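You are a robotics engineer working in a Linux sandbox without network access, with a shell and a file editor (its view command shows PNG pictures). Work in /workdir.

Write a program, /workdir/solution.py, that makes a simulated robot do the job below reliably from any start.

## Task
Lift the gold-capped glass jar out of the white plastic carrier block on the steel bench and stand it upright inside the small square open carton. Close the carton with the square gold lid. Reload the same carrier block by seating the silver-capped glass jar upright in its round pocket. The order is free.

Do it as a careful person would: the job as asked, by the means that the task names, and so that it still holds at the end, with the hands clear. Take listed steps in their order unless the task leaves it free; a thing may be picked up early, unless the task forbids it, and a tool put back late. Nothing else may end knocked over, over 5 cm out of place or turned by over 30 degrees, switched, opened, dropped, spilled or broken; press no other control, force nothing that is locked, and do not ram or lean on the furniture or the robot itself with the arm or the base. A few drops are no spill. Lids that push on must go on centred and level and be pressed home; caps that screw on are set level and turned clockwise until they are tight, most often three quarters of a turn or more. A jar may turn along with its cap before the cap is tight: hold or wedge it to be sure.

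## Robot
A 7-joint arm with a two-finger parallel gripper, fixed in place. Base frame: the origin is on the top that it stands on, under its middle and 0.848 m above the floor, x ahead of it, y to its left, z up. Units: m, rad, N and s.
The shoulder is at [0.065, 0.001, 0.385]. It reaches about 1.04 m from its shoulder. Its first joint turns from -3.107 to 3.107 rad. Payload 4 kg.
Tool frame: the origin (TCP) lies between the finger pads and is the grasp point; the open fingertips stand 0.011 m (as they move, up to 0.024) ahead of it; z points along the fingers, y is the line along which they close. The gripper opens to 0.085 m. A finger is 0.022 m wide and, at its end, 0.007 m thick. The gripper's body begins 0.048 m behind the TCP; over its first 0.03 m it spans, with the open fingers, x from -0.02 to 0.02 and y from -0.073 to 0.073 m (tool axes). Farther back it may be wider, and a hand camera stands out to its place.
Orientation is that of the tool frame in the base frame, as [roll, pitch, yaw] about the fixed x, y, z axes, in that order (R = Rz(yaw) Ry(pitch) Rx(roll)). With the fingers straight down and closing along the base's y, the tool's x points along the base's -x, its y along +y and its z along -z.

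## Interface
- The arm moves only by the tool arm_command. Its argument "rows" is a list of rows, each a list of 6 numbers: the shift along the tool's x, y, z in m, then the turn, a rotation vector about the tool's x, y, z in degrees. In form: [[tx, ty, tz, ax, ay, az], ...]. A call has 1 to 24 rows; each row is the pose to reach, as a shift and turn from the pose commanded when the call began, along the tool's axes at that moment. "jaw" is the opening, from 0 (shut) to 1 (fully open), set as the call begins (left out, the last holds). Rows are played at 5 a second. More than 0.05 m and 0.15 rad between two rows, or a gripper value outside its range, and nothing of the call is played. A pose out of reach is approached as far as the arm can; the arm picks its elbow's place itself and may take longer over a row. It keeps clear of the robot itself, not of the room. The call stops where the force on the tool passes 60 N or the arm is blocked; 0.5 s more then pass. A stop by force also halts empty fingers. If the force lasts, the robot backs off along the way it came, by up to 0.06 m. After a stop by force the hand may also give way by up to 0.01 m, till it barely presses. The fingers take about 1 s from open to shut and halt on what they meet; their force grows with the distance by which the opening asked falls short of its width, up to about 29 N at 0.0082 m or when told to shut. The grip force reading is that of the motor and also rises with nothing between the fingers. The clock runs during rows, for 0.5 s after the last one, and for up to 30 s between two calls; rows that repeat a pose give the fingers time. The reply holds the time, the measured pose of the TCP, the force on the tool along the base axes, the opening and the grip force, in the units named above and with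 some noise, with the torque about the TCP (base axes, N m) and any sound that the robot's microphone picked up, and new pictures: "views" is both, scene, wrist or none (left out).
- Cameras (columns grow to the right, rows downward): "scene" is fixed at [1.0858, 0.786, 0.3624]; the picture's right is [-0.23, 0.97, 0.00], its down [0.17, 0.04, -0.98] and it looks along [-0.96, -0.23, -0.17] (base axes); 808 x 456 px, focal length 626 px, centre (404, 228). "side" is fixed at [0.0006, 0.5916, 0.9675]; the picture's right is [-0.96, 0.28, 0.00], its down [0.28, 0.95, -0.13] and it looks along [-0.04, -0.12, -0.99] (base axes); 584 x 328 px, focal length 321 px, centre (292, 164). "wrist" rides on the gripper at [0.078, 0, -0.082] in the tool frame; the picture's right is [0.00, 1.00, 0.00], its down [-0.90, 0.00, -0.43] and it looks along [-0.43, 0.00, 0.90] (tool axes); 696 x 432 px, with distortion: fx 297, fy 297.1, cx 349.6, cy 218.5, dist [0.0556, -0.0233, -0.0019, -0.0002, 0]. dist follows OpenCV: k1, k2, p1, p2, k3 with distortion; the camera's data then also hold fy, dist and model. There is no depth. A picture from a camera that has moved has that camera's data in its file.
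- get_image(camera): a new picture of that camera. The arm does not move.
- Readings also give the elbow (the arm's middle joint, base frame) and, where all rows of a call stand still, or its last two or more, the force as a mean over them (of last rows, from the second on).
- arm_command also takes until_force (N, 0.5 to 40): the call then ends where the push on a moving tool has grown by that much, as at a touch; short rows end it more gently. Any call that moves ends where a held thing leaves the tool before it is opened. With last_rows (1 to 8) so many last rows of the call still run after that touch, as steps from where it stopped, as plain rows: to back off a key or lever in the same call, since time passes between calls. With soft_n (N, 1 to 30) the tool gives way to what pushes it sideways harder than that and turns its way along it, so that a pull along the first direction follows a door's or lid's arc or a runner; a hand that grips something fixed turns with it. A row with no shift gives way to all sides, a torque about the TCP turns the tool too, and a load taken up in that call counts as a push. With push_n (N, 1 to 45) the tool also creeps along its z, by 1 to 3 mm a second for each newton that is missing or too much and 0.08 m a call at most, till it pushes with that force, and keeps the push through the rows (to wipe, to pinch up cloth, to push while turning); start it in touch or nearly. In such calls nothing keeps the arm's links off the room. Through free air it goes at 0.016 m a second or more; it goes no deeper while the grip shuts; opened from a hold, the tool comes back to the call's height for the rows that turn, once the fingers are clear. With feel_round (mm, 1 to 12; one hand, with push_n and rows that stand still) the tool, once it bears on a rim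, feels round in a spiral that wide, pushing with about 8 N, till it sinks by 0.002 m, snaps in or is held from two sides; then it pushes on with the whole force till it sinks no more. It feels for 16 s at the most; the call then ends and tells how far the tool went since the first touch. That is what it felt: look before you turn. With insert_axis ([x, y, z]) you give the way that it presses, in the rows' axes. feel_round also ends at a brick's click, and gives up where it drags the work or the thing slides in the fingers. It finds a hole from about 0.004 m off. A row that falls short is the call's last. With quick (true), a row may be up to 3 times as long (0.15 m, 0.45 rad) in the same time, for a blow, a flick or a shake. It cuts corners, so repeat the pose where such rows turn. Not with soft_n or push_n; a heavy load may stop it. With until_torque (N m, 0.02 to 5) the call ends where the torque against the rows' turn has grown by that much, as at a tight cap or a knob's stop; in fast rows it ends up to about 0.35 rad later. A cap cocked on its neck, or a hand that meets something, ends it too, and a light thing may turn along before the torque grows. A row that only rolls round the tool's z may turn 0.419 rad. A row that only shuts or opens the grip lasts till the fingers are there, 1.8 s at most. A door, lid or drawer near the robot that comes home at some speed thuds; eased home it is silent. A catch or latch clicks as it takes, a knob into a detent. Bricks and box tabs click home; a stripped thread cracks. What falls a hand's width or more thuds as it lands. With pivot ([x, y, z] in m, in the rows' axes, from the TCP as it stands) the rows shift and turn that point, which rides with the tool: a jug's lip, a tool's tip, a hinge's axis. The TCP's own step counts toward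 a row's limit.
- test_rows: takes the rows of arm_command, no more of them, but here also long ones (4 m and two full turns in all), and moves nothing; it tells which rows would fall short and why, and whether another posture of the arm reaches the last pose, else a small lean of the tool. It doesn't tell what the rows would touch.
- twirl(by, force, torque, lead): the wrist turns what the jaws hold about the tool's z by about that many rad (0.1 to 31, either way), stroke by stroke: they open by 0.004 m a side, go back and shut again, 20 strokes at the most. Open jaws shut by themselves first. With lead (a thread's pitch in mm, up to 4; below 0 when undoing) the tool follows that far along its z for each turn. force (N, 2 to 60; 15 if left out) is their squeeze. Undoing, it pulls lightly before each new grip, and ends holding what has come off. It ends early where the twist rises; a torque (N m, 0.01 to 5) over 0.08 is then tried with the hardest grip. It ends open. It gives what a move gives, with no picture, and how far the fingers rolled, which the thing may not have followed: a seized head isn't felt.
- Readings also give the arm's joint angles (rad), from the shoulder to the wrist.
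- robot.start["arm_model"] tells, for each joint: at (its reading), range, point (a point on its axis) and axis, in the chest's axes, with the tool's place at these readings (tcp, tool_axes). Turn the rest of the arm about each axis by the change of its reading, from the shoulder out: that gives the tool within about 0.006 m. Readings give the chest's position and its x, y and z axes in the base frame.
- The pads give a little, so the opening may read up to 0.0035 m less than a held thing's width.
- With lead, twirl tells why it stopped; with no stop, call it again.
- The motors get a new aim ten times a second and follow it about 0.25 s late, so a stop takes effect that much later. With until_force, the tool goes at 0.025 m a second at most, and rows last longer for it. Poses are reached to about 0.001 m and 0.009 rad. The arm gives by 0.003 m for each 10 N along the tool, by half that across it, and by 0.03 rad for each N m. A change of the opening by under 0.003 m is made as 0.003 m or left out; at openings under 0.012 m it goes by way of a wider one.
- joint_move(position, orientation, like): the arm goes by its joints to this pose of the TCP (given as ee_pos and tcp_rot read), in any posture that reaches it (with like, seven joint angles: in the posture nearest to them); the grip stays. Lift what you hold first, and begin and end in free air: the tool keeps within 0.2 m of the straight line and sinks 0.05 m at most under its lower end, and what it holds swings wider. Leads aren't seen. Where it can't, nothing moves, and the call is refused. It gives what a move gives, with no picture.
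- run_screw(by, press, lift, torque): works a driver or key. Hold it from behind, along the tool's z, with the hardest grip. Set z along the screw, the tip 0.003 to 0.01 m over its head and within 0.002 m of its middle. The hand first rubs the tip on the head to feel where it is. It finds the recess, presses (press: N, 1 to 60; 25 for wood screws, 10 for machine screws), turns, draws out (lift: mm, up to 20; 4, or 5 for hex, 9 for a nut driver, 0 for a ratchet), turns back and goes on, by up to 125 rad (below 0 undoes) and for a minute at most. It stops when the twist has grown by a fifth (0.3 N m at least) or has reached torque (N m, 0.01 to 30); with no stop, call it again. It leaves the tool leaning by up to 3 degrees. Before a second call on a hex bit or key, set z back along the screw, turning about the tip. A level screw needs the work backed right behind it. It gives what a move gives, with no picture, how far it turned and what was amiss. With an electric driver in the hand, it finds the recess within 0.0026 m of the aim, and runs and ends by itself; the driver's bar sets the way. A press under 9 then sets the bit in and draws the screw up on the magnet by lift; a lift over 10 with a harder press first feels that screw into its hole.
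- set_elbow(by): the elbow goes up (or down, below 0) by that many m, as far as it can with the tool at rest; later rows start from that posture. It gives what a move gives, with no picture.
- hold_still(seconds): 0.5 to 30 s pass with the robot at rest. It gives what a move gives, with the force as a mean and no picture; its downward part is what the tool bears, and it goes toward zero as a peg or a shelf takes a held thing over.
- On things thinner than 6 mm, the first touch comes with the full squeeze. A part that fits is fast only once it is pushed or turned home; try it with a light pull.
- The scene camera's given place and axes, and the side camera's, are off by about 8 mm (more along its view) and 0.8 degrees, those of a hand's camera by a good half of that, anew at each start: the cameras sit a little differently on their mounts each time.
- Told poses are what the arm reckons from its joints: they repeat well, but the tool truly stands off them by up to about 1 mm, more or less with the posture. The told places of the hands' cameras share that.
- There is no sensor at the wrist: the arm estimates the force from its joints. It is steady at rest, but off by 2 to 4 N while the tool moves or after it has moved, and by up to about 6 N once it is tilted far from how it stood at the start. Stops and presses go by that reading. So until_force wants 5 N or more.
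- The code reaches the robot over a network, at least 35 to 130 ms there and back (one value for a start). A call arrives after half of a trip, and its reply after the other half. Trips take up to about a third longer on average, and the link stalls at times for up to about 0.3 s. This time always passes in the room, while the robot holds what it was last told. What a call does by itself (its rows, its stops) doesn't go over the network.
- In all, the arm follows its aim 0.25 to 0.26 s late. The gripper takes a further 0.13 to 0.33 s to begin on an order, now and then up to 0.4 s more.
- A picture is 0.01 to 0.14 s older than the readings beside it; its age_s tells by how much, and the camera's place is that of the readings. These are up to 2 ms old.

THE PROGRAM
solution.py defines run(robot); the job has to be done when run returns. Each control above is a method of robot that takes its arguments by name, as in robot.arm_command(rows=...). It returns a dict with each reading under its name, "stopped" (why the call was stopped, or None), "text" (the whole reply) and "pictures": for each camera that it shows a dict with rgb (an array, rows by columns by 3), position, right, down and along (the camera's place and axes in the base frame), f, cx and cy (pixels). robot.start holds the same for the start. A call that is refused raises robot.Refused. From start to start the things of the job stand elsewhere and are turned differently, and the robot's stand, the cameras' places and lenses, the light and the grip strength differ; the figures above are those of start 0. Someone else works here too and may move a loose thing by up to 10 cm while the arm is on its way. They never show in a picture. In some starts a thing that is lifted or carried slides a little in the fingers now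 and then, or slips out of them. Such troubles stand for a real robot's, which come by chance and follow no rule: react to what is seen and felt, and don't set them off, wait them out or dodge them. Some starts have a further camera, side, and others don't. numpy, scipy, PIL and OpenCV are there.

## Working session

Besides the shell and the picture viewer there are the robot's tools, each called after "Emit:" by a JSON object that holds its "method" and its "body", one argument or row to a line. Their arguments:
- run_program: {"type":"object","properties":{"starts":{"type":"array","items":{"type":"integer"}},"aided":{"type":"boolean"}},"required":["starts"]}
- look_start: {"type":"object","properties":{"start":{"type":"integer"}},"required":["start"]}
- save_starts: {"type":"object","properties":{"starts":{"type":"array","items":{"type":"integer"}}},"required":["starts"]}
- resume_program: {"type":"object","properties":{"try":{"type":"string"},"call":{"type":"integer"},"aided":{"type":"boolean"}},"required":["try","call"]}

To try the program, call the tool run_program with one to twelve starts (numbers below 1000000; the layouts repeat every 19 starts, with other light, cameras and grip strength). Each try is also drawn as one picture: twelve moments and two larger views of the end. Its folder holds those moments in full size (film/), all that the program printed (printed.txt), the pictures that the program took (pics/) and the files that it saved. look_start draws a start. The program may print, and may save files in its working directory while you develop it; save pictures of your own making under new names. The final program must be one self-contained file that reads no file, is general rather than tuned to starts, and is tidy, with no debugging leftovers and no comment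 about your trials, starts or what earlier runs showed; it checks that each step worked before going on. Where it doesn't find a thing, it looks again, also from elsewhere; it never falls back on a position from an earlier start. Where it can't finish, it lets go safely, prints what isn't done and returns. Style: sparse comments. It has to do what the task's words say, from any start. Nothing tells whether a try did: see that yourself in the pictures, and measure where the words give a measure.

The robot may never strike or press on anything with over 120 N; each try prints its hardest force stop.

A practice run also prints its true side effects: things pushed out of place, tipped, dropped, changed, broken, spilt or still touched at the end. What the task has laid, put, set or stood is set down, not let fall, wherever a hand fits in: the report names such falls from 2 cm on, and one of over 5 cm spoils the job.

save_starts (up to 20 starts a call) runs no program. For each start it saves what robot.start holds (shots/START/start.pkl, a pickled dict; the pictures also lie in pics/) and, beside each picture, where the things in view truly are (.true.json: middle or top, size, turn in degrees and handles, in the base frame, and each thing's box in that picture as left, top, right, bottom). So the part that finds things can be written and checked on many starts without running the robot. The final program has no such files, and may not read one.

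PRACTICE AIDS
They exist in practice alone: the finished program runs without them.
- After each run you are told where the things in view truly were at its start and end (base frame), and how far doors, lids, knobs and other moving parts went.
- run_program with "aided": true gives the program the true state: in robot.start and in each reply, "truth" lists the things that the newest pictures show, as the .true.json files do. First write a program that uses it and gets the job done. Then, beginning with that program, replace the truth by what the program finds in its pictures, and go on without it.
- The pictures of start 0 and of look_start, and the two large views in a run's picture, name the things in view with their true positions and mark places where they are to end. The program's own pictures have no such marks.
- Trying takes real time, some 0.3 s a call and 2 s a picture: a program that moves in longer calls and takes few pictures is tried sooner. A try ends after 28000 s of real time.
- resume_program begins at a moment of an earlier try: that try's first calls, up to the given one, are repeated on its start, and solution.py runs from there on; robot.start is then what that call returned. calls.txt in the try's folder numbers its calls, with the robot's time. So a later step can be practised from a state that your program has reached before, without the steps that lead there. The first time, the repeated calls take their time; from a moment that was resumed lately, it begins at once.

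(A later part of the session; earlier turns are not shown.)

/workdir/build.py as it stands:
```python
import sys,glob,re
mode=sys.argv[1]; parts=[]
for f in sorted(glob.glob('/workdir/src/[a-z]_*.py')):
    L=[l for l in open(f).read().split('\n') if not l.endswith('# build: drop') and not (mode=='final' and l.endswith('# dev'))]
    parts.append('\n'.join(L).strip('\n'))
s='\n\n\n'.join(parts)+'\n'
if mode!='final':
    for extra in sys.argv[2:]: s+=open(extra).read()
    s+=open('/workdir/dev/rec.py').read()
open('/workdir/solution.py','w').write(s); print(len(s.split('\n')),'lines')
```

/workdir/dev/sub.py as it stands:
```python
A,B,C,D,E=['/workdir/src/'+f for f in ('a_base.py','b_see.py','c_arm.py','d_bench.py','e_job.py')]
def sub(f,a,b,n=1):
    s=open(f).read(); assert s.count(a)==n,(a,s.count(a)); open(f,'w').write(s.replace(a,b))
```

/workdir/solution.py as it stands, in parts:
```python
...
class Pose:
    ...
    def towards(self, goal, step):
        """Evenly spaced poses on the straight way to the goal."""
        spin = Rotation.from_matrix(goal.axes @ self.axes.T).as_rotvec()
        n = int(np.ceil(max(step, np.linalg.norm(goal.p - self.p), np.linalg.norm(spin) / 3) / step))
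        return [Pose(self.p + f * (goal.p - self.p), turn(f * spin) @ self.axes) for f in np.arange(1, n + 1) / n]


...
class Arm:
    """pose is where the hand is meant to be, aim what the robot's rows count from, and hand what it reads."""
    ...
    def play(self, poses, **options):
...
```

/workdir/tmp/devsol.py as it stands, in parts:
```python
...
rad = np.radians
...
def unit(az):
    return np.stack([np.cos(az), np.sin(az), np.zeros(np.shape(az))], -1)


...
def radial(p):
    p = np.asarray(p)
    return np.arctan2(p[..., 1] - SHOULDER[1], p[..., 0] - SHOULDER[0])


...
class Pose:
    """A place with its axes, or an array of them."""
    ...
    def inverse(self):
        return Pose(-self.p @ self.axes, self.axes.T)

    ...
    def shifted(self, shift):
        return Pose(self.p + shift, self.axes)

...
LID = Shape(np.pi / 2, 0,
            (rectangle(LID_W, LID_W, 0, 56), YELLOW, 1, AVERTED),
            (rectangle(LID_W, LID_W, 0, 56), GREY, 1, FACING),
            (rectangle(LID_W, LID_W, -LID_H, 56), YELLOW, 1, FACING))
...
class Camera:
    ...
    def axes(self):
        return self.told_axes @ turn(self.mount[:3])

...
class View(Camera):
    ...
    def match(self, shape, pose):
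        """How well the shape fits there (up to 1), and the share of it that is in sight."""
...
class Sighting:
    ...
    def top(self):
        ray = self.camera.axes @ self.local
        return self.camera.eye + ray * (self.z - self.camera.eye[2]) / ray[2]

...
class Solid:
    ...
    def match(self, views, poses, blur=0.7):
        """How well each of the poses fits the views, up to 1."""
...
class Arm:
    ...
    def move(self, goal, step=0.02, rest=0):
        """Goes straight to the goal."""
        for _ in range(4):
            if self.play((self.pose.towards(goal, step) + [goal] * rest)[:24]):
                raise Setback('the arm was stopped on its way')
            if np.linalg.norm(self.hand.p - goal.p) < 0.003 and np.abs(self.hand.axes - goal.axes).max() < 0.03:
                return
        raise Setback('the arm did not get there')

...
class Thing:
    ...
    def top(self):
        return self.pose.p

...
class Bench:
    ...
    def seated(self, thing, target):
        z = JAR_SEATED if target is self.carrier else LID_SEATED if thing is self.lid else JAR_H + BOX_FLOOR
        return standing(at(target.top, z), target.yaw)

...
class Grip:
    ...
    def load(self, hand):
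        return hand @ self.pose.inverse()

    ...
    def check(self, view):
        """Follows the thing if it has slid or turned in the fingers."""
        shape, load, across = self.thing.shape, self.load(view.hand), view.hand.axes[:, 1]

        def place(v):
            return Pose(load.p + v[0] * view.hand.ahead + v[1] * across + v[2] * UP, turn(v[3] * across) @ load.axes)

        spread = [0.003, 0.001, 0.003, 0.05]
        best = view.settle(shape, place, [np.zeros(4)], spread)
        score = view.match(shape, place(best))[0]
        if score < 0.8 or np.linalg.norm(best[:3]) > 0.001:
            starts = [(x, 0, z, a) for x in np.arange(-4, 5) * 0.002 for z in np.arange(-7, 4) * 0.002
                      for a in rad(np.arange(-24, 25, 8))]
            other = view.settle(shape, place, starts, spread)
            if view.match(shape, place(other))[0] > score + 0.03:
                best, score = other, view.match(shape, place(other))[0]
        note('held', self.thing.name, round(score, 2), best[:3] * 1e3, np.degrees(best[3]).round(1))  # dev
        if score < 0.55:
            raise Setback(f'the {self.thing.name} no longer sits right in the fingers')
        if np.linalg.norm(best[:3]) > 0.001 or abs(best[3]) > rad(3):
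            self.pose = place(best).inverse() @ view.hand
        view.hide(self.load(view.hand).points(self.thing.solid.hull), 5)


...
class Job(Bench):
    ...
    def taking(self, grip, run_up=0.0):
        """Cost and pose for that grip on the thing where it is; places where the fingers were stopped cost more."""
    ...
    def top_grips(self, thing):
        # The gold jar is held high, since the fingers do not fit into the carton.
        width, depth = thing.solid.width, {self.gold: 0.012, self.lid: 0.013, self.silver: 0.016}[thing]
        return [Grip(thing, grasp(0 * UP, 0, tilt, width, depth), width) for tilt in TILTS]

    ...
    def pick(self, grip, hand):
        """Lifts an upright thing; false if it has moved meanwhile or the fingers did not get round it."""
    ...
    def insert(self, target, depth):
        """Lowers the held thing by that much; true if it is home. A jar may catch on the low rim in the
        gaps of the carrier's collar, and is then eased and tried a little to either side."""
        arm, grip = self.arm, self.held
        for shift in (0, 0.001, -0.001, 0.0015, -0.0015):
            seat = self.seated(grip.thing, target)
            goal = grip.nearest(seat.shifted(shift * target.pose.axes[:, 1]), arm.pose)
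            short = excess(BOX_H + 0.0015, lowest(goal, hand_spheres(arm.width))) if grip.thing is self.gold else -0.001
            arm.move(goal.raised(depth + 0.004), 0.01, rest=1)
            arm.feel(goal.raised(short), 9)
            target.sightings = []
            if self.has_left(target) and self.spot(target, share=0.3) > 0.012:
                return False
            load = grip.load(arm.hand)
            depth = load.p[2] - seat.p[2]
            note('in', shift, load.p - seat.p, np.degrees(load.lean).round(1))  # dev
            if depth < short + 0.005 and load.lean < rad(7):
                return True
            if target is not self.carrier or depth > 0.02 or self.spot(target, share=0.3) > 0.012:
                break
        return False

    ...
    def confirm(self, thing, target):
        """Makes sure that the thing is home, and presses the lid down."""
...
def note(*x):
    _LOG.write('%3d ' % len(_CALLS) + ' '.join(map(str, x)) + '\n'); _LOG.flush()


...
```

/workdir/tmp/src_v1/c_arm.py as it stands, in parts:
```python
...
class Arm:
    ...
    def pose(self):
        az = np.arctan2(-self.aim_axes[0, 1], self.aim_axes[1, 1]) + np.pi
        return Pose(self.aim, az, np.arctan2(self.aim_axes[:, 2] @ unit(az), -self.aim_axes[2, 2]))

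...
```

```bash
cd /workdir && cat > dev/refilm.py <<'E'
"""Feeds a try's wrist pictures to the dev build through an ideal robot. refilm.py RUN stopcall"""
import sys, os, glob, json, pickle, runpy, cv2, numpy as np
from scipy.spatial.transform import Rotation as Ro
run = sys.argv[1]; twin = sys.argv[2]
start, calls = pickle.load(open(f'/workdir/runs/{twin}/calls.pkl', 'rb'))
files = sorted(glob.glob(f'/workdir/runs/{run}/pics/*_wrist.png'))[1:]
skip = set(sys.argv[3:])
os.chdir('/workdir/tmp'); g = runpy.run_path('/workdir/tmp/devsol.py'); Pose = g['Pose']
def cam(p):
    u, _, vt = np.linalg.svd(np.array([p['right'], p['down'], p['along']]).T); return Pose(p['position'], u @ vt)
def hand(r): return Pose(r['ee_pos'], Ro.from_euler('xyz', r['tcp_rot']).as_matrix())
offs = [cam(c[2]['pictures']['wrist']).inverse() @ hand(c[2]) for c in calls if c[2].get('pictures')]
off = Pose(np.mean([o.p for o in offs], 0), Ro.from_matrix([o.axes for o in offs]).mean().as_matrix())
class Refused(Exception): pass
class R:
    Refused = Refused
    def __init__(s): s.start, s.r, s.k, s.hook = start, dict(start), 0, None
    def set(s, q): s.r = dict(s.r, ee_pos=q.p.tolist(), tcp_rot=Ro.from_matrix(q.axes).as_euler('xyz').tolist(), stopped=None, force=[0, 0, 0], pictures={})
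    def joint_move(s, position, orientation, like):
        s.set(Pose(position, Ro.from_euler('xyz', orientation).as_matrix())); s.r['joint angles'] = like
        if os.path.basename(files[s.k])[:3] in skip:
            skip.discard(os.path.basename(files[s.k])[:3]); s.r['stopped'] = 'blocked'
        return s.r
    def arm_command(s, rows, jaw=None, views=None, **k):
        s.set(hand(s.r) @ Pose(rows[-1][:3], Ro.from_rotvec(rows[-1][3:], degrees=True).as_matrix()))
        if jaw is not None: s.r['width'] = 0.056 if abs(jaw * .085 - .05) < 1e-4 else jaw * .085; s.r['gripper_force'] = 2
        if views:
            f = files[s.k]; s.k += 1; p = json.load(open(f[:-3] + 'json')); p['rgb'] = cv2.imread(f)[:, :, ::-1]
            s.set(cam(p) @ off); s.r['pictures'] = {'wrist': p}; g['note']('PIC', os.path.basename(f))
        return s.r
g['run'](R())
E
python3 build.py dev && cp solution.py tmp/devsol.py && python3 dev/refilm.py 049_start5004 050_start5004 145; grep -E "spot|held|gripped|mount| in |above|PIC|SETB" tmp/log.txt | cut -c1-170 | sed -n 30,110p
```

```text
1659 lines
~~~~^^^^^^^^^^^^^^^^^^^^^^^^^^^^^^^^^^^^^^^^^^^^^^^^^^^^^^^^^^^^^^^^^^^^^
cv2.error: OpenCV(4.12.0) :-1: error: (-5:Bad argument) in function 'undistortPoints'
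> Overload resolution failed:
>  - distCoeffs is not a numpy array, neither a scalar
>  - Expected Ptr<cv::UMat> for argument 'distCoeffs'
```

```bash
cd /workdir && sed -i "s/p\['rgb'\] = cv2.imread(f)\[:, :, ::-1\]/p['rgb'] = cv2.imread(f)[:, :, ::-1]; p['dist'] = np.array(p['dist'], float)/" dev/refilm.py && python3 dev/refilm.py 049_start5004 050_start5004 145; grep -E "spot|held|gripped|mount| in |above|PIC|SETB" tmp/log.txt | cut -c1-170 | sed -n 28,125p; grep -E "play" runs/050_start5004/log.txt | sed -n '/^10[6-9]\|^11[0-4]/p' | cut -c1-150
```

```text
 77 above 0.89 0.42
 80 PIC 098_wrist.png
 81 held gold-capped jar 0.9 [-0.2089  0.077  -0.3326] -0.1
 81 above 0.75 0.21
 81 spot carton 0.13 [([0.0503, 0.5586], 0.7, 0.3, 0.2), ([0.034, 0.6019], 0.4, 0.52, -0.3)]
 81 in 0 [ 0.0001 -0.0002  0.0167] 0.2
 88 PIC 108_wrist.png
 89 spot gold-capped jar 0.012 [([0.0406, 0.5833], 0.93, 1.0, 3.0)]
 89 spot carton 0.012 [([0.0403, 0.5834], 0.98, 1.0, -0.4)]
 93 PIC 113_wrist.png
 94 spot silver-capped jar 0.012 [([0.21, 0.4915], 0.9, 1.0, 0.1)]
 95 PIC 116_wrist.png
 96 spot silver-capped jar 0.012 [([0.2099, 0.4914], 0.91, 1.0, 0.2)]
 99 PIC 120_wrist.png
100 spot silver-capped jar 0.012 [([0.2098, 0.4909], 0.92, 1.0, 0.1)]
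101 PIC 122_wrist.png
102 spot silver-capped jar 0.012 [([0.2093, 0.4913], 0.86, 0.71, 0.0)]
102 gripped [-0.3734 -0.1332  3.8694] [-4.7468  0.609  -8.0088  1.6163 -0.4087  2.3585]
102 held silver-capped jar 0.85 [-0.2149  0.1122  0.0263] 0.4
105 SETBACK the arm was stopped on its way
120 PIC 145_wrist.png
127 PIC 153_wrist.png
132 PIC 159_wrist.png
141 PIC 169_wrist.png
152 PIC 183_wrist.png
158 PIC 189_wrist.png
163 PIC 195_wrist.png
164 spot silver-capped jar 0.012 [([0.2079, 0.5903], 0.89, 1.0, 0.1)]
167 PIC 197_wrist.png
168 spot silver-capped jar 0.012 [([0.2078, 0.5903], 0.91, 1.0, 0.1)]
173 PIC 201_wrist.png
174 spot silver-capped jar 0.012 [([0.2074, 0.5899], 0.91, 1.0, 0.5)]
175 PIC 203_wrist.png
176 spot silver-capped jar 0.012 [([0.2075, 0.5896], 0.89, 0.72, -0.2)]
176 gripped [-1.5793 -0.1168  4.5262] [-4.8126  0.5434 -8.1519  1.6692 -0.4441  2.4088]
176 held silver-capped jar 0.85 [-0.2128 -0.0163 -0.1803] 0.1
184 PIC 211_wrist.png
185 held silver-capped jar 0.86 [-0.3505  0.0975 -0.2049] -0.1
185 spot carrier block 0.012 [([0.024, 0.4517], 0.96, 1.0, 1.8), ([0.029, 0.4519], 0.37, 1.0, 1.4)]
188 PIC 213_wrist.png
189 held silver-capped jar 0.88 [-0.2393  0.0966 -0.1072] 0.2
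189 above 0.89 0.56
194 PIC 220_wrist.png
195 held silver-capped jar 0.91 [-0.1734  0.0992  0.0101] 0.4
195 above 0.76 0.47
195 in 0 [-0.0004  0.0003  0.0109] 0.3
195 spot carrier block 0.012 [([0.0235, 0.4523], 0.85, 0.49, 0.2), ([0.0129, 0.4533], 0.37, 0.5, -1.7)]
199 PIC 226_wrist.png
200 held silver-capped jar 0.9 [-0.6608  0.0162 -0.1704] 2.3
200 above 0.51 0.47
200 in 0.001 [-0.      0.0015  0.0108] 0.3
200 spot carrier block 0.012 [([0.0232, 0.4548], 0.86, 0.49, 0.5), ([0.013, 0.4567], 0.32, 0.56, -1.4)]
204 PIC 233_wrist.png
205 held silver-capped jar 0.9 [-0.8726 -0.0869 -0.3548] 2.8
205 above 0.55 0.47
205 in -0.001 [-0.0005  0.0002  0.0098] 0.3
205 spot carrier block 0.012 [([0.0225, 0.4578], 0.85, 0.52, 0.7), ([0.0337, 0.4582], 0.29, 0.56, 0.2)]
209 PIC 238_wrist.png
210 held silver-capped jar 0.89 [-0.0979  0.0381 -0.0079] 2.3
210 above 0.56 0.47
210 in 0.0015 [-0.0007  0.0015  0.0091] 0.3
210 spot carrier block 0.012 [([0.0219, 0.4615], 0.86, 0.5, 0.3)]
214 PIC 244_wrist.png
215 held silver-capped jar 0.84 [0.3022 0.0373 0.3162] 2.6
215 above 0.72 0.48
215 in -0.0015 [-0.0003 -0.0012  0.009 ] 0.2
215 spot carrier block 0.012 [([0.0217, 0.4628], 0.86, 0.51, 0.6), ([0.0113, 0.4646], 0.32, 0.58, -1.5)]
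218 PIC 248_wrist.png
219 held silver-capped jar 0.8 [0.3379 0.1326 0.2807] 2.2
219 spot carrier block 0.012 [([0.0218, 0.4635], 0.95, 1.0, 1.3)]
222 PIC 250_wrist.png
223 held silver-capped jar 0.87 [-1.4995 -0.0358 -0.7654] 3.2
223 above 0.88 0.63
228 PIC 256_wrist.png
229 held silver-capped jar 0.87 [ 0.1874 -0.0483  0.5015] 1.8
229 above 0.84 0.52
229 in 0 [ 0.001  -0.0035  0.0087] 2.0
229 spot carrier block 0.012 [([0.0222, 0.4635], 0.85, 0.52, 0.7), ([0.0116, 0.4645], 0.37, 0.54, -1.4)]
233 PIC 261_wrist.png
234 held silver-capped jar 0.89 [ 0.1808 -0.0413  0.5489] 2.1
234 above 0.77 0.5
234 in 0.001 [-0.     -0.0033  0.0081] 1.8
234 spot carrier block 0.012 [([0.0221, 0.4637], 0.83, 0.52, 0.6), ([0.0337, 0.4642], 0.32, 0.53, -0.4)]
238 PIC 267_wrist.png
239 held silver-capped jar 0.88 [ 0.2064 -0.007   0.5176] 1.4
239 above 0.82 0.49
239 in -0.001 [ 0.0002 -0.0039  0.0004] 2.0
249 PIC 277_wrist.png
250 spot silver-capped jar 0.012 [([0.0224, 0.4634], 0.94, 1.0, -0.7)]
250 spot carrier block 0.012 [([0.0218, 0.4635], 0.95, 1.0, 1.4)]
257 PIC 286_wrist.png
258 spot lid 0.012 [([0.1468, 0.7162], 0.98, 1.0, 1.2)]
259 PIC 288_wrist.png
260 spot lid 0.012 [([0.1468, 0.7159], 0.98, 1.0, 1.0)]
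263 PIC 292_wrist.png
264 spot lid 0.012 [([0.1468, 0.7157], 0.98, 0.83, 0.7)]
268 PIC 297_wrist.png
269 spot lid 0.012 [([0.1464, 0.716], 0.98, 0.77, 0.5)]
107   play [0.0246 0.4118 0.2164] [-0.5206  0.1903 -0.3   ] [0.8, 0.5, -1.4] 0.0559 19.9 
109   play [0.0247 0.4528 0.1544] [ 0.1002 -0.068   0.    ] [0.6, -0.5, -1.3] 0.0559 20.2 
111   play [0.0247 0.4528 0.1464] [ 0.3002 -0.368   0.3   ] [0.0, -0.4, -2.2] 0.0559 19.6 
113   play [0.0247 0.4528 0.1144] [ 0.0002 -0.468   1.    ] [0.6, -3.1, 3.2] 0.0559 19.9 
```

```bash
cd /workdir && python3 - <<'E'
import glob,re,pickle,numpy as np
np.set_printoptions(precision=3,suppress=True,linewidth=200)
T={'gold':[],'silver':[],'lid':[]}
for f in glob.glob('runs/04[6-8]*/log.txt')+glob.glob('runs/038*/log.txt')+glob.glob('runs/050*/log.txt'):
    for l in open(f):
        m=re.match(r'\s*\d+ held (gold|silver|lid).*\] (\S+)$',l)
        if m: T[m[1]].append(float(m[2]))
for k,v in T.items():
    v=np.array(v); print(k,len(v),np.percentile(v,[0,1,5,25,50,75,95,99,100]))
for r in sorted(glob.glob('runs/04[1-8]*')):
    try: L=open(r+'/log.txt').read().split('\n')
    except: continue
    ins=[(i,l) for i,l in enumerate(L) if re.match(r'\s*\d+ in ',l)]
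    if not any(' in 0.001' in l for _,l in ins): continue
    st,C=pickle.load(open(r+'/calls.pkl','rb')); print(r)
    for n,(i,l) in enumerate(ins):
        if ' in 0 ' in l and not (n+1<len(ins) and ' in 0.001' in ins[n+1][1]): continue
        k=int(l.split()[0]); j=k-1
        while 'until_force' not in C[j][1]: j-=1
        while 'until_force' in C[j][1] or 'until_force' in C[j-1][1]: j-=1
        a,b=C[j][2],C[k-1][2]
        held=[x for x in L[i-6:i] if ' held ' in x][-1].split()[-1]
        print('  ',l[:60].ljust(60),'dF',np.subtract(b['force'],a['force']),'dM',np.subtract(b['moment'],a['moment']),'drot',np.subtract(b['tcp_rot'],a['tcp_rot']),held)
E
```

```text
gold 126 [-1.    -0.7   -0.2    0.2    0.5    0.8    1.3    1.825  2.1  ]
silver 139 [-1.2   -0.962 -0.6   -0.15   0.     0.3    0.5    0.824 15.4  ]
lid 121 [-1.8  -1.66 -1.   -0.6  -0.2   0.1   0.5   1.    1.4 ]
runs/041_start407
   119 in 0 [0.0006 0.0037 0.0039] 12.9                         dF [0.6 4.4 6. ] dM [-0.2  -0.11 -0.01] drot [ 0.001 -0.007 -0.002] -13.3
   123 in 0.001 [0.0001 0.0008 0.0003] 0.3                      dF [0.3 0.5 4.4] dM [ 0.15 -0.02  0.24] drot [-6.277 -0.007 -0.009] 0.7
   145 in 0 [0.0003 0.0011 0.0108] 2.4                          dF [ 3.1  3.3 -1.2] dM [0.23 0.32 0.18] drot [0.002 0.004 0.002] -2.4
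   155 in 0.001 [0.0004 0.0017 0.0029] 14.5                     dF [-1.8 -0.3  3.6] dM [ 0.03 -0.33  0.2 ] drot [ 6.274 -0.009  0.01 ] -14.3
   159 in -0.001 [-0.001  -0.0008  0.001 ] 1.5                  dF [-1.6  1.2  3.3] dM [0.05 0.03 0.09] drot [-0.011  0.005  0.005] 1.7
   190 in 0 [0.0005 0.0057 0.0069] 6.1                          dF [0.9 3.3 5.8] dM [ 0.16 -0.05 -0.3 ] drot [ 0.    -0.017  0.006] -6.9
   194 in 0.001 [ 0.0002 -0.0002  0.0016] 0.4                   dF [ 0.2 -1.2  6.5] dM [ 0.17 -0.3   0.23] drot [-6.282 -0.006  0.004] 0.6
runs/044_start240
   115 in 0 [0.0003 0.0018 0.0098] 8.4                          dF [ 0.5  1.1 -0.6] dM [ 0.13 -0.25  0.  ] drot [-6.278  0.003  0.   ] -8.5
   121 in 0.001 [-0.0002  0.002  -0.    ] 0.3                   dF [-0.4 -1.6  1.8] dM [ 0.03 -0.13  0.09] drot [-6.275 -0.007 -0.002] 0.6
   183 in 0 [-0.      0.0016  0.0109] 0.2                       dF [-1.3  3.1  3.2] dM [ 0.02 -0.28 -0.04] drot [-0.001 -0.004 -0.002] 0.3
   187 in 0.001 [ 0.0004 -0.0003  0.0002] 0.7                   dF [ 1.6 -3.1  3.9] dM [-0.17  0.09  0.1 ] drot [0.    0.004 0.   ] 0.3
runs/044_start407
   123 in 0 [0.0003 0.0012 0.0031] 11.8                         dF [ 0.6 -2.6  8.4] dM [ 0.07 -0.44  0.09] drot [-6.279  0.    -0.008] -11.8
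   127 in 0.001 [-0.0006  0.0024  0.0012] 1.1                   dF [-0.7  2.5  4.3] dM [ 0.14 -0.14  0.33] drot [-0.001 -0.005  0.001] 1.0
```

```bash
cd /workdir && cat dev/x_seat.py && python3 build.py dev && cat >> solution.py <<'E'

def run(robot):
    arm = Arm(robot)
    goal = Pose([0.0246, 0.4118, 0.2164], arm.hand.axes)
    for k in range(3):
        s = arm.play(arm.pose.towards(goal, 0.012) + [goal])
        print(s, arm.reply['stopped'], arm.hand.p, arm.reply['elbow'], arm.angles)
E
```

```text
_pl = Job.place
def _trial(self, target):
    if target is not self.carrier: return _pl(self, target)
    arm = self.arm
    for dx, dy in ((0, 0), (0, 1), (0, -1.5), (1.5, 0), (0, 2), (0, -2.5), (-1.5, 1), (1, -1.5), (-2.5, 0), (2, 2), (0, 3), (0, -1)):
        grip = self.held
        hand = self.giving(grip, target)[1]
        self.observe(target, hand.raised(0.027), 0.014)
        was = target.top
        seat = self.seated(self.silver, target)
        goal = grip.nearest(seat.shifted([dx / 1e3, dy / 1e3, 0]), hand)
        self.travel(goal.raised(0.039)); arm.move(goal.raised(0.031), 0.01, rest=1)
        arm.stay(2)
        arm.play(arm.pose.towards(goal.raised(-0.001), 0.004), until_force=9)
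        self.look(); load = grip.load(arm.hand)
        self.put(self.silver, seat, target); target.sightings = []
        self.let_go()
        self.look()
        sc, q = self.silver.solid.anneal([self.view], seat[None], (0.004, 0.003, 0.002, 0.001, 0.0005), [])
        note('TRIAL', dx, dy, was[:2], 'stop', (1e3 * (load.p - seat.p)).round(1), np.degrees(load.lean).round(1), 'after', round(sc, 2), (1e3 * (q.p - seat.p)).round(1), np.degrees(q.lean).round(1))
        self.silver.pose = standing(q.p if q.p[2] > seat.p[2] + 0.004 else at(q.p, seat.p[2]))
        g = self.top_grips(self.silver)[0]
        for _ in range(3):
            if self.pick(g, self.taking(g)[1]): break
    raise SystemExit
Job.place = _trial
1659 lines
```

Emit:
{"method": "resume_program", "body": {
  "try": "049_start5004",
  "call": 104
}}

```text
start 5004: the program ran to its end; ended at 177 s after 3 calls; force stops 0; side effects: stock jar/cap is still touched; picture: runs/053_start5004/film.png
truly, at the start (base frame, m): gold-capped cream jar middle [0.025, 0.45, 0.083], turned -90.0 degrees; gift box top [0.041, 0.582, 0.003], turned -74.0 degrees; carton lid middle [0.147, 0.715, 0.008], turned 57.0 degrees; jar carton middle [0.041, 0.582, 0.027], turned -74.0 degrees; silver-capped cream jar middle [0.21, 0.49, 0.021], turned -90.0 degrees; puck top [0.025, 0.45, 0.062], turned -90.0 degrees; jar cap middle [0.025, 0.45, 0.1], turned -90.0 degrees; jar puck middle [0.025, 0.45, 0.044], turned -90.0 degrees
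truly, at the end (base frame, m): gift box top [0.041, 0.582, 0.003], turned -74.0 degrees; carton lid middle [0.147, 0.715, 0.008], turned 57.0 degrees; jar carton middle [0.041, 0.582, 0.027], turned -74.0 degrees; silver-capped cream jar middle [0.025, 0.41, 0.184], turned -72.0 degrees; puck top [0.024, 0.45, 0.062], turned -90.0 degrees; jar cap middle [0.025, 0.41, 0.202], turned -72.0 degrees; jar puck middle [0.024, 0.45, 0.044], turned -90.0 degrees; jar cap middle [0.041, 0.582, 0.042], turned -83.0 degrees; check scale tare button middle [0.179, 0.24, 0.019], slid to -0.0 (shut 0.0, open 0.002); packing drawer middle [0.052, 0.47, -0.11], slid to 0.0 (shut 0.0, open 0.34); check scale middle [0.265, 0.295, 0.009], turned -90.0 degrees; outfeed start button middle [0.205, 0.13, 0.068], slid to -0.0 (shut 0.0, open 0.003); inner plug middle [0.364, 0.493, 0.007], turned -90.0 degrees; capper button middle [0.29, 0.135, 0.068], slid to -0.0 (shut 0.0, open 0.003); outfeed stop button middle [0.205, 0.07, 0.068], slid to -0.0 (shut 0.0, open 0.003); inner plug middle [0.364, 0.557, 0.007], turned -90.0 degrees
truly, parts that move: check scale tare button slides from 0 (shut) to 2 (open) mm: -0 at the start, -0 to -0 on the way, -0 at the end; packing drawer slides from 0 (shut) to 340 (open) mm: 0 at the start, 0 to 0 on the way, 0 at the end; outfeed start button slides from 0 (shut) to 3 (open) mm: -0 at the start, -0 to -0 on the way, -0 at the end; capper button slides from 0 (shut) to 3 (open) mm: -0 at the start, -0 to -0 on the way, -0 at the end; outfeed stop button slides from 0 (shut) to 3 (open) mm: -0 at the start, -0 to -0 on the way, -0 at the end
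False None [0.0246 0.4116 0.2167] [0.063, 0.2011, 0.7539] [ 1.585  0.501 -0.099  1.887  0.072  0.766 -0.176]
False None [0.0246 0.4115 0.2163] [0.063, 0.2011, 0.7539] [ 1.585  0.501 -0.099  1.888  0.072  0.764 -0.176]
False None [0.0246 0.4115 0.2163] [0.063, 0.2011, 0.7539] [ 1.585  0.501 -0.099  1.888  0.072  0.764 -0.176]
```

```bash
cd /workdir/dev && cat x_cycle.py && python3 - <<'E'
from sub import *
sub(C, '''        """Goes straight to the goal."""
        for _ in range(4):
            if self.play((self.pose.towards(goal, step) + [goal] * rest)[:24]):
                raise''', '''        """Goes straight to the goal; a halt to keep clear of the robot itself is no touch, and passes."""
        for _ in range(4):
            stopped = self.play((self.pose.towards(goal, step) + [goal] * rest)[:24])
            if stopped and 'near the robot' not in self.reply['stopped']:
                raise''')
sub(E, "abs(best[3]) > rad(3):", "abs(best[3]) > rad(3 if shape is LID else 1.5):")
sub(E, '''        gaps of the carrier's collar, and is then eased and tried a little to either side."""
        arm, grip = self.arm, self.held
        for shift in (0, 0.001, -0.001, 0.0015, -0.0015):
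            seat = self.seated(grip.thing, target)
''', '''        gaps of the carrier's collar; it is then eased and tried a little to the side that it leans to."""
        arm, grip, lean = self.arm, self.held, 0
        for shift in (0, 0.001, -0.001, 0.0015, -0.0015):
            seat, shift = self.seated(grip.thing, target), np.copysign(shift, lean if abs(lean) > rad(1.5) else shift)
''')
sub(E, '''            depth = load.p[2] - seat.p[2]
            note('in', shift,''', '''            depth, lean = load.p[2] - seat.p[2], load.axes[:, 2] @ target.pose.axes[:, 1]
            note('in', shift, np.degrees(lean).round(1), target.top[:2],''')
E
cat > x_bias.py <<'E'


_pl, _seated, _BIAS = Job.place, Job.seated, np.zeros(3)
def _biased(self, thing, target):
    return _seated(self, thing, target).shifted(_BIAS * (target is self.carrier and self.held is not None))
def _cycle(self, target):
    if target is not self.carrier: return _pl(self, target)
    for b in (1.5, -1.5, 2.2, -2.2, 1.0, -1.0, 3.0, -3.0):
        _BIAS[:] = b / 1e3 * unit(radial(target.top))
        note('BIAS', b, target.top)
        _pl(self, target)
        _BIAS[:] = 0
        self.confirm(self.silver, target)
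        note('DONE', b, target.top)
        g = self.top_grips(self.silver)[0]
        for _ in range(3):
            if self.pick(g, self.taking(g)[1]): break
    raise SystemExit
Job.place, Job.seated = _cycle, _biased
E
cd .. && python3 build.py dev dev/x_bias.py
```

```text
_cf = Job.confirm
def _again(self, thing, target):
    _cf(self, thing, target)
    if thing is self.silver:
        self.cycles = getattr(self, 'cycles', 0) + 1
        note('CYCLE', self.cycles, target.top[:2], np.degrees(target.yaw).round(), self.arm.mount * 1e3)
        if self.cycles >= 10: raise SystemExit
        thing.tries = 0
        g = self.top_grips(thing)[0]
        for _ in range(3):
            if self.pick(g, self.taking(g)[1]): return self.place(target)
        raise SystemExit
Job.confirm = _again
1679 lines
```

Emit:
{"method": "run_program", "body": {
  "starts": [5004,407,418,423],
  "aided": true
}}

```text
start 5004: the program ran to its end; ended at 399 s after 261 calls; force stops 0; side effects: none; picture: runs/054_start5004/film.png
truly, at the start (base frame, m): gold-capped cream jar middle [0.025, 0.45, 0.083], turned -90.0 degrees; gift box top [0.041, 0.582, 0.003], turned -74.0 degrees; carton lid middle [0.147, 0.715, 0.008], turned 57.0 degrees; jar carton middle [0.041, 0.582, 0.027], turned -74.0 degrees; silver-capped cream jar middle [0.21, 0.49, 0.021], turned -90.0 degrees; puck top [0.025, 0.45, 0.062], turned -90.0 degrees; jar cap middle [0.025, 0.45, 0.1], turned -90.0 degrees; jar puck middle [0.025, 0.45, 0.044], turned -90.0 degrees
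truly, at the end (base frame, m): gift box top [0.041, 0.582, 0.003], turned -74.0 degrees; carton lid middle [0.041, 0.583, 0.05], turned 106.0 degrees; jar carton middle [0.041, 0.582, 0.027], turned -74.0 degrees; silver-capped cream jar middle [0.025, 0.452, 0.083], turned -69.0 degrees; puck top [0.025, 0.452, 0.062], turned -90.0 degrees; jar cap middle [0.025, 0.452, 0.1], turned -69.0 degrees; jar cap middle [0.04, 0.584, 0.042], turned -84.0 degrees; jar puck middle [0.025, 0.452, 0.044], turned -90.0 degrees; packing drawer middle [0.052, 0.47, -0.11], slid to 0.0 (shut 0.0, open 0.34); inner plug middle [0.364, 0.557, 0.007], turned -90.0 degrees; inner plug middle [0.364, 0.622, 0.007], turned -90.0 degrees; inner plug middle [0.364, 0.493, 0.007], turned -90.0 degrees; inner plug middle [0.364, 0.686, 0.007], turned -90.0 degrees; closure tray middle [0.4, 0.59, 0.006], turned -90.0 degrees; check scale middle [0.265, 0.295, 0.009], turned -90.0 degrees; check scale tare button middle [0.179, 0.24, 0.019], slid to -0.0 (shut 0.0, open 0.002)
truly, parts that move: packing drawer slides from 0 (shut) to 340 (open) mm: 0 at the start, 0 to 0 on the way, 0 at the end; check scale tare button slides from 0 (shut) to 2 (open) mm: -0 at the start, -0 to -0 on the way, -0 at the end; outfeed start button slides from 0 (shut) to 3 (open) mm: -0 at the start, -0 to -0 on the way, -0 at the end; capper button slides from 0 (shut) to 3 (open) mm: -0 at the start, -0 to -0 on the way, -0 at the end; outfeed stop button slides from 0 (shut) to 3 (open) mm: -0 at the start, -0 to -0 on the way, -0 at the end; counter reset button slides from 0 (shut) to 3 (open) mm: -0 at the start, -0 to -0 on the way, -0 at the end

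start 407: the program ran to its end; ended at 537 s after 353 calls; force stops 0; side effects: stock jar/cap is still touched; picture: runs/054_start407/film.png
truly, at the start (base frame, m): gold-capped cream jar middle [0.025, 0.55, 0.083], turned -90.0 degrees; gift box top [0.04, 0.872, 0.003], turned 63.0 degrees; carton lid middle [0.19, 0.883, 0.008], turned 22.0 degrees; jar carton middle [0.04, 0.872, 0.027], turned 63.0 degrees; silver-capped cream jar middle [0.21, 0.59, 0.021], turned -90.0 degrees; puck top [0.025, 0.55, 0.062], turned -90.0 degrees; jar cap middle [0.025, 0.55, 0.1], turned -90.0 degrees; check scale tare button middle [0.179, 0.34, 0.019], slid to -0.0 (shut 0.0, open 0.002); jar cap middle [0.21, 0.59, 0.038], turned -90.0 degrees; jar puck middle [0.025, 0.55, 0.044], turned -90.0 degrees; outfeed start button middle [0.205, 0.23, 0.068], slid to -0.0 (shut 0.0, open 0.003); check scale middle [0.265, 0.395, 0.009], turned -90.0 degrees; press ram middle [0.46, 0.41, 0.185], slid to -0.0 (shut 0.0, open 0.056); capper button middle [0.29, 0.235, 0.068], slid to -0.0 (shut 0.0, open 0.003); outfeed stop button middle [0.205, 0.17, 0.068], slid to -0.0 (shut 0.0, open 0.003); counter reset button middle [0.29, 0.175, 0.068], slid to -0.0 (shut 0.0, open 0.003)
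truly, at the end (base frame, m): gift box top [0.04, 0.872, 0.003], turned 63.0 degrees; carton lid middle [0.19, 0.883, 0.008], turned 22.0 degrees; jar carton middle [0.04, 0.872, 0.027], turned 63.0 degrees; silver-capped cream jar middle [0.027, 0.57, 0.123], turned -63.0 degrees; puck top [0.026, 0.57, 0.062], turned -92.0 degrees; jar cap middle [0.027, 0.57, 0.14], turned -63.0 degrees; jar puck middle [0.026, 0.57, 0.044], turned -92.0 degrees; packing drawer middle [0.052, 0.57, -0.11], slid to 0.0 (shut 0.0, open 0.34); check scale tare button middle [0.179, 0.34, 0.019], slid to -0.0 (shut 0.0, open 0.002); jar cap middle [0.04, 0.876, 0.042], turned -87.0 degrees; check scale middle [0.265, 0.395, 0.009], turned -90.0 degrees; inner plug middle [0.364, 0.593, 0.007], turned -90.0 degrees; inner plug middle [0.364, 0.657, 0.007], turned -90.0 degrees; outfeed start button middle [0.205, 0.23, 0.068], slid to -0.0 (shut 0.0, open 0.003); inner plug middle [0.364, 0.722, 0.007], turned -90.0 degrees; closure tray middle [0.4, 0.69, 0.006], turned -90.0 degrees
truly, parts that move: check scale tare button slides from 0 (shut) to 2 (open) mm: -0 at the start, -0 to -0 on the way, -0 at the end; outfeed start button slides from 0 (shut) to 3 (open) mm: -0 at the start, -0 to -0 on the way, -0 at the end; press ram slides from 0 (shut) to 56 (open) mm: -0 at the start, -0 to -0 on the way, -0 at the end; capper button slides from 0 (shut) to 3 (open) mm: -0 at the start, -0 to -0 on the way, -0 at the end; outfeed stop button slides from 0 (shut) to 3 (open) mm: -0 at the start, -0 to -0 on the way, -0 at the end; counter reset button slides from 0 (shut) to 3 (open) mm: -0 at the start, -0 to -0 on the way, -0 at the end; packing drawer slides from 0 (shut) to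 340 (open) mm: 0 at the start, 0 to 0 on the way, 0 at the end; seals drawer slides from 0 (shut) to 340 (open) mm: 0 at the start, 0 to 0 on the way, 0 at the end

start 418: the program ran to its end; ended at 526 s after 370 calls; force stops 0; side effects: stock jar/cap is still touched; picture: runs/054_start418/film.png
truly, at the start (base frame, m): gold-capped cream jar middle [0.025, 0.5, 0.083], turned -90.0 degrees; gift box top [0.016, 0.744, 0.003], turned -5.0 degrees; carton lid middle [0.164, 0.729, 0.008], turned -97.0 degrees; jar carton middle [0.016, 0.744, 0.027], turned -5.0 degrees; silver-capped cream jar middle [0.21, 0.54, 0.021], turned -90.0 degrees; puck top [0.025, 0.5, 0.062], turned -90.0 degrees; press lever middle [0.455, 0.322, 0.302], turned to -0.0 degrees (shut 0.0, open 90.0); press ram middle [0.46, 0.36, 0.185], slid to -0.0 (shut 0.0, open 0.056); check scale middle [0.265, 0.345, 0.009], turned -90.0 degrees; capper button middle [0.29, 0.185, 0.068], slid to -0.0 (shut 0.0, open 0.003); jar cap middle [0.435, 0.543, 0.015], turned -90.0 degrees; inner plug middle [0.364, 0.543, 0.007], turned -90.0 degrees; jar cap middle [0.21, 0.54, 0.038], turned -90.0 degrees; sponge middle [0.55, 0.5, 0.016]; outfeed start button middle [0.205, 0.18, 0.068], slid to -0.0 (shut 0.0, open 0.003); check scale tare button middle [0.179, 0.29, 0.019], slid to -0.0 (shut 0.0, open 0.002)
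truly, at the end (base frame, m): gift box top [0.016, 0.745, 0.003], turned -5.0 degrees; carton lid middle [0.164, 0.729, 0.008], turned -97.0 degrees; jar carton middle [0.016, 0.745, 0.027], turned -5.0 degrees; silver-capped cream jar middle [0.024, 0.514, 0.122], turned -70.0 degrees; puck top [0.024, 0.514, 0.062], turned -90.0 degrees; jar cap middle [0.024, 0.514, 0.14], turned -70.0 degrees; jar puck middle [0.024, 0.514, 0.044], turned -90.0 degrees; jar cap middle [0.016, 0.748, 0.042], turned -85.0 degrees; check scale tare button middle [0.179, 0.29, 0.019], slid to -0.0 (shut 0.0, open 0.002); check scale middle [0.265, 0.345, 0.009], turned -90.0 degrees; inner plug middle [0.364, 0.543, 0.007], turned -90.0 degrees; inner plug middle [0.364, 0.607, 0.007], turned -90.0 degrees; outfeed start button middle [0.205, 0.18, 0.068], slid to -0.0 (shut 0.0, open 0.003); inner plug middle [0.364, 0.672, 0.007], turned -90.0 degrees; closure tray middle [0.4, 0.64, 0.006], turned -90.0 degrees; capper button middle [0.29, 0.185, 0.068], slid to -0.0 (shut 0.0, open 0.003)
truly, parts that move: press lever turns from 0 (shut) to 90 (open) degrees: -0 at the start, -0 to -0 on the way, -0 at the end; press ram slides from 0 (shut) to 56 (open) mm: -0 at the start, -0 to -0 on the way, -0 at the end; capper button slides from 0 (shut) to 3 (open) mm: -0 at the start, -0 to -0 on the way, -0 at the end; outfeed start button slides from 0 (shut) to 3 (open) mm: -0 at the start, -0 to -0 on the way, -0 at the end; check scale tare button slides from 0 (shut) to 2 (open) mm: -0 at the start, -0 to -0 on the way, -0 at the end; outfeed stop button slides from 0 (shut) to 3 (open) mm: -0 at the start, -0 to -0 on the way, -0 at the end; counter reset button slides from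 0 (shut) to 3 (open) mm: -0 at the start, -0 to -0 on the way, -0 at the end

start 423: the program ran to its end; ended at 1554 s after 1014 calls; force stops 0; side effects: none; picture: runs/054_start423/film.png
truly, at the start (base frame, m): gold-capped cream jar middle [0.025, 0.5, 0.083], turned -90.0 degrees; gift box top [-0.018, 0.762, 0.003], turned 155.0 degrees; carton lid middle [0.209, 0.721, 0.008], turned -112.0 degrees; jar carton middle [-0.018, 0.762, 0.027], turned 155.0 degrees; silver-capped cream jar middle [0.21, 0.54, 0.021], turned -90.0 degrees; puck top [0.025, 0.5, 0.062], turned -90.0 degrees; jar cap middle [0.025, 0.5, 0.1], turned -90.0 degrees; jar puck middle [0.025, 0.5, 0.044], turned -90.0 degrees
truly, at the end (base frame, m): gift box top [-0.018, 0.763, 0.003], turned 155.0 degrees; carton lid middle [-0.019, 0.763, 0.05], turned -115.0 degrees; jar carton middle [-0.018, 0.763, 0.027], turned 155.0 degrees; puck top [0.023, 0.502, 0.062], turned -90.0 degrees; jar cap middle [-0.019, 0.764, 0.042], turned -85.0 degrees; jar cap middle [0.022, 0.497, 0.104], turned -80.0 degrees; jar puck middle [0.023, 0.502, 0.044], turned -90.0 degrees
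truly, parts that move: press lever turns from 0 (shut) to 90 (open) degrees: -0 at the start, -0 to -0 on the way, -0 at the end; press ram slides from 0 (shut) to 56 (open) mm: -0 at the start, -0 to -0 on the way, -0 at the end; check scale tare button slides from 0 (shut) to 2 (open) mm: -0 at the start, -0 to -0 on the way, -0 at the end; outfeed start button slides from 0 (shut) to 3 (open) mm: -0 at the start, -0 to -0 on the way, -0 at the end; capper button slides from 0 (shut) to 3 (open) mm: -0 at the start, -0 to -0 on the way, -0 at the end; outfeed stop button slides from 0 (shut) to 3 (open) mm: -0 at the start, -0 to -0 on the way, -0 at the end; counter reset button slides from 0 (shut) to 3 (open) mm: -0 at the start, -0 to -0 on the way, -0 at the end
Not done: the silver-capped jar is not confirmed in its place at the carrier block.
```

```bash
cd /workdir && for s in 5004 407 418 423; do echo == $s; grep -E "BIAS|DONE|SETBACK| in |examine|confirm.*False|Trace" runs/054_start$s/log.txt | cut -c1-130 | head -75; done
```

```text
== 5004
 76 in 0.0 0.2 [0.0399 0.5838] [-0.0001 -0.0004  0.0085] 0.2
 98 BIAS 1.5 [0.0245 0.4517 0.089 ]
109 in 0.0 0.1 [0.0251 0.4522] [-0.0001 -0.0002 -0.0003] 0.1
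116 DONE 1.5 [0.0245 0.4542 0.089 ]
129 BIAS -1.5 [0.0245 0.4542 0.089 ]
137 in 0.0 -0.0 [0.0245 0.4547] [ 0.0003  0.0004 -0.0001] 0.0
144 DONE -1.5 [0.0246 0.4539 0.089 ]
157   STOP stopped in row 4: the held thing left the tool; the commanded pose is now the measured one [0.025  0.4534 0.1554] [-0.1
157 SETBACK it slipped out of the fingers
160   STOP stopped in row 7: the arm was blocked (arm near the robot's body); the commanded pose is now the measured one [0.0245 0
244 in 0.0 -0.1 [0.0404 0.5835] [0.0003 0.0006 0.    ] 0.1
== 407
 83 in 0.0 -0.5 [0.0383 0.8724] [ 0.0002 -0.0004  0.0138] 1.0
105 BIAS 1.5 [0.0268 0.5528 0.089 ]
115   STOP stopped in row 7: the force on the tool changed by as much as was asked; the commanded pose now lies on the ro [0.0266 
117   STOP stopped in row 3: the force on the tool changed by as much as was asked; the commanded pose now lies on the ro [0.0265 
118 in 0.0 0.0 [0.0269 0.5498] [0.     0.0001 0.0106] 0.1
121   STOP stopped in row 3: the force on the tool changed by as much as was asked; the commanded pose now lies on the ro [0.0255 
123   STOP stopped in row 3: the force on the tool changed by as much as was asked; the commanded pose now lies on the ro [0.0258 
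124 in 0.001 -1.7 [0.0262 0.5518] [-0.0002 -0.0003  0.0096] 1.7
127   STOP stopped in row 4: the force on the tool changed by as much as was asked; the commanded pose now lies on the ro [0.0252 
129   STOP stopped in row 3: the force on the tool changed by as much as was asked; the commanded pose now lies on the ro [0.0249 
130 in -0.001 -3.5 [0.0253 0.5551] [-0.0001 -0.0019  0.0079] 3.5
133   STOP stopped in row 4: the force on the tool changed by as much as was asked; the commanded pose now lies on the ro [0.0244 
136 in -0.0015 3.5 [0.0249 0.5607] [0.     0.0009 0.0004] 3.5
144 DONE 1.5 [0.0244 0.5685 0.089 ]
157 BIAS -1.5 [0.0244 0.5685 0.089 ]
165 in 0.0 0.1 [0.025  0.5693] [-0.      0.0008 -0.0001] 0.2
172 DONE -1.5 [0.0244 0.5679 0.089 ]
185 BIAS 2.2 [0.0244 0.5679 0.089 ]
193 in 0.0 -0.5 [0.025  0.5689] [ 0.0001 -0.0021  0.0001] 0.5
200 DONE 2.2 [0.0246 0.5685 0.089 ]
213 BIAS -2.2 [0.0246 0.5685 0.089 ]
221 in 0.0 0.2 [0.0251 0.569 ] [-0.0002  0.0009 -0.0002] 0.3
228 DONE -2.2 [0.0244 0.5682 0.089 ]
241 BIAS 1.0 [0.0244 0.5682 0.089 ]
249 in 0.0 -0.1 [0.0254 0.5686] [-0.0004 -0.0008  0.0003] 0.2
256 DONE 1.0 [0.0248 0.5682 0.089 ]
269 BIAS -1.0 [0.0248 0.5682 0.089 ]
277 in 0.0 -0.0 [0.0254 0.5688] [0.0001 0.0003 0.0001] 0.3
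284 DONE -1.0 [0.0247 0.5683 0.089 ]
297 BIAS 3.0 [0.0247 0.5683 0.089 ]
305 in 0.0 0.1 [0.0251 0.5687] [ 0.0003 -0.      0.0001] 0.1
312 DONE 3.0 [0.0252 0.5711 0.089 ]
325 BIAS -3.0 [0.0252 0.5711 0.089 ]
333 in 0.0 0.2 [0.0254 0.572 ] [0.0002 0.0006 0.0001] 0.2
340 DONE -3.0 [0.0252 0.5701 0.089 ]
== 418
 83 in 0.0 0.0 [0.0163 0.7445] [0.0003 0.0007 0.0148] 1.7
105 BIAS 1.5 [0.0258 0.5002 0.089 ]
115   STOP stopped in row 7: the force on the tool changed by as much as was asked; the commanded pose now lies on the ro [0.0269 
117   STOP stopped in row 3: the force on the tool changed by as much as was asked; the commanded pose now lies on the ro [0.0266 
118 in 0.0 -0.3 [0.0273 0.5   ] [-0.0001 -0.0006  0.0105] 0.3
121   STOP stopped in row 4: the force on the tool changed by as much as was asked; the commanded pose now lies on the ro [0.0258 
124 in 0.001 0.0 [0.0264 0.5019] [0.0002 0.0016 0.0003] 0.2
132 DONE 1.5 [0.0263 0.5056 0.089 ]
145 BIAS -1.5 [0.0263 0.5056 0.089 ]
153 in 0.0 0.0 [0.0263 0.5062] [-0.0001  0.0005  0.0001] 0.0
161 DONE -1.5 [0.0262 0.5055 0.089 ]
174 BIAS 2.2 [0.0262 0.5055 0.089 ]
182 in 0.0 0.1 [0.026  0.5062] [ 0.0003 -0.0005  0.    ] 0.1
190 DONE 2.2 [0.0257 0.5083 0.089 ]
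203 BIAS -2.2 [0.0257 0.5083 0.089 ]
211 in 0.0 -0.3 [0.0259 0.5086] [-0.0005  0.0003 -0.    ] 0.3
219 DONE -2.2 [0.0258 0.5078 0.089 ]
232 BIAS 1.0 [0.0258 0.5078 0.089 ]
240 in 0.0 0.2 [0.0262 0.5084] [ 0.0001 -0.0003  0.0002] 0.3
248 DONE 1.0 [0.026  0.5093 0.089 ]
261 BIAS -1.0 [0.026  0.5093 0.089 ]
269 in 0.0 0.0 [0.0262 0.5098] [-0.0003 -0.      0.0001] 0.0
277 DONE -1.0 [0.0258 0.5093 0.089 ]
290 BIAS 3.0 [0.0258 0.5093 0.089 ]
297   STOP stopped in row 6: the force on the tool changed by as much as was asked; the commanded pose now lies on the ro [0.0262 
299   STOP stopped in row 3: the force on the tool changed by as much as was asked; the commanded pose now lies on the ro [0.026 0
301   STOP stopped in row 3: the force on the tool changed by as much as was asked; the commanded pose now lies on the ro [0.026 0
302 in 0.0 -0.1 [0.0263 0.5096] [ 0.     -0.0001  0.0175] 0.1
305   STOP stopped in row 3: the force on the tool changed by as much as was asked; the commanded pose now lies on the ro [0.026  
307   STOP stopped in row 3: the force on the tool changed by as much as was asked; the commanded pose now lies on the ro [0.026  
308 in 0.001 0.0 [0.0258 0.51  ] [-0.0002  0.0008  0.0193] 0.1
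311   STOP stopped in row 4: the force on the tool changed by as much as was asked; the commanded pose now lies on the ro [0.025  
313   STOP stopped in row 3: the force on the tool changed by as much as was asked; the commanded pose now lies on the ro [0.0249 
315   STOP stopped in row 3: the force on the tool changed by as much as was asked; the commanded pose now lies on the ro [0.025  
316 in -0.001 -2.5 [0.0251 0.5121] [-0.0006 -0.0009  0.0171] 2.5
320 in -0.0015 0.1 [0.0244 0.5145] [-0.0004 -0.0016 -0.0002] 0.4
328 DONE 3.0 [0.0238 0.5161 0.089 ]
341 BIAS -3.0 [0.0238 0.5161 0.089 ]
349 in 0.0 -0.2 [0.0244 0.5165] [0.     0.0005 0.0001] 0.2
357 DONE -3.0 [0.024  0.5142 0.089 ]
== 423
 80 in 0.0 -0.1 [-0.0196  0.7625] [0.0003 0.0005 0.0143] 0.1
101 BIAS 1.5 [0.0231 0.4998 0.089 ]
111   STOP stopped in row 7: the force on the tool changed by as much as was asked; the commanded pose now lies on the ro [0.0228 
113   STOP stopped in row 3: the force on the tool changed by as much as was asked; the commanded pose now lies on the ro [0.0226 
116 in 0.0 0.0 [0.0222 0.5   ] [0.0001 0.0004 0.0002] 0.0
123 DONE 1.5 [0.0215 0.5023 0.089 ]
136 BIAS -1.5 [0.0215 0.5023 0.089 ]
137   STOP stopped in row 1: the held thing left the tool; the commanded pose is now the measured one [0.0221 0.5017 0.1584] [0.0,
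137 SETBACK it slipped out of the fingers
185 examine silver-capped jar [0.018  0.4888 0.03  ] 0.51 True [0.0237 0.5073 0.1191] 17.0
196   STOP stopped in row 3: the held thing left the tool; the commanded pose is now the measured one [0.0235 0.509  0.1556] [1.1,
196 SETBACK it slipped out of the fingers
249 confirm silver-capped jar False 0.0012
249 SETBACK the silver-capped jar is not home
298 confirm silver-capped jar False 0.0006
298 SETBACK the silver-capped jar is not home
349 confirm silver-capped jar False 0.0007
349 SETBACK the silver-capped jar is not home
403 confirm silver-capped jar False 0.0008
403 SETBACK the silver-capped jar is not home
452 confirm silver-capped jar False 0.0006
452 SETBACK the silver-capped jar is not home
504 confirm silver-capped jar False 0.0004
504 SETBACK the silver-capped jar is not home
557 confirm silver-capped jar False 0.001
557 SETBACK the silver-capped jar is not home
606 confirm silver-capped jar False 0.0006
606 SETBACK the silver-capped jar is not home
659 confirm silver-capped jar False 0.0003
659 SETBACK the silver-capped jar is not home
713 confirm silver-capped jar False 0.0005
713 SETBACK the silver-capped jar is not home
761 confirm silver-capped jar False 0.0001
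761 SETBACK the silver-capped jar is not home
814 confirm silver-capped jar False 0.0004
814 SETBACK the silver-capped jar is not home
866 confirm silver-capped jar False 0.0005
866 SETBACK the silver-capped jar is not home
915 confirm silver-capped jar False 0.0003
915 SETBACK the silver-capped jar is not home
992 in 0.0 -0.1 [-0.0196  0.7619] [ 0.0001 -0.0001 -0.0002] 0.2
```

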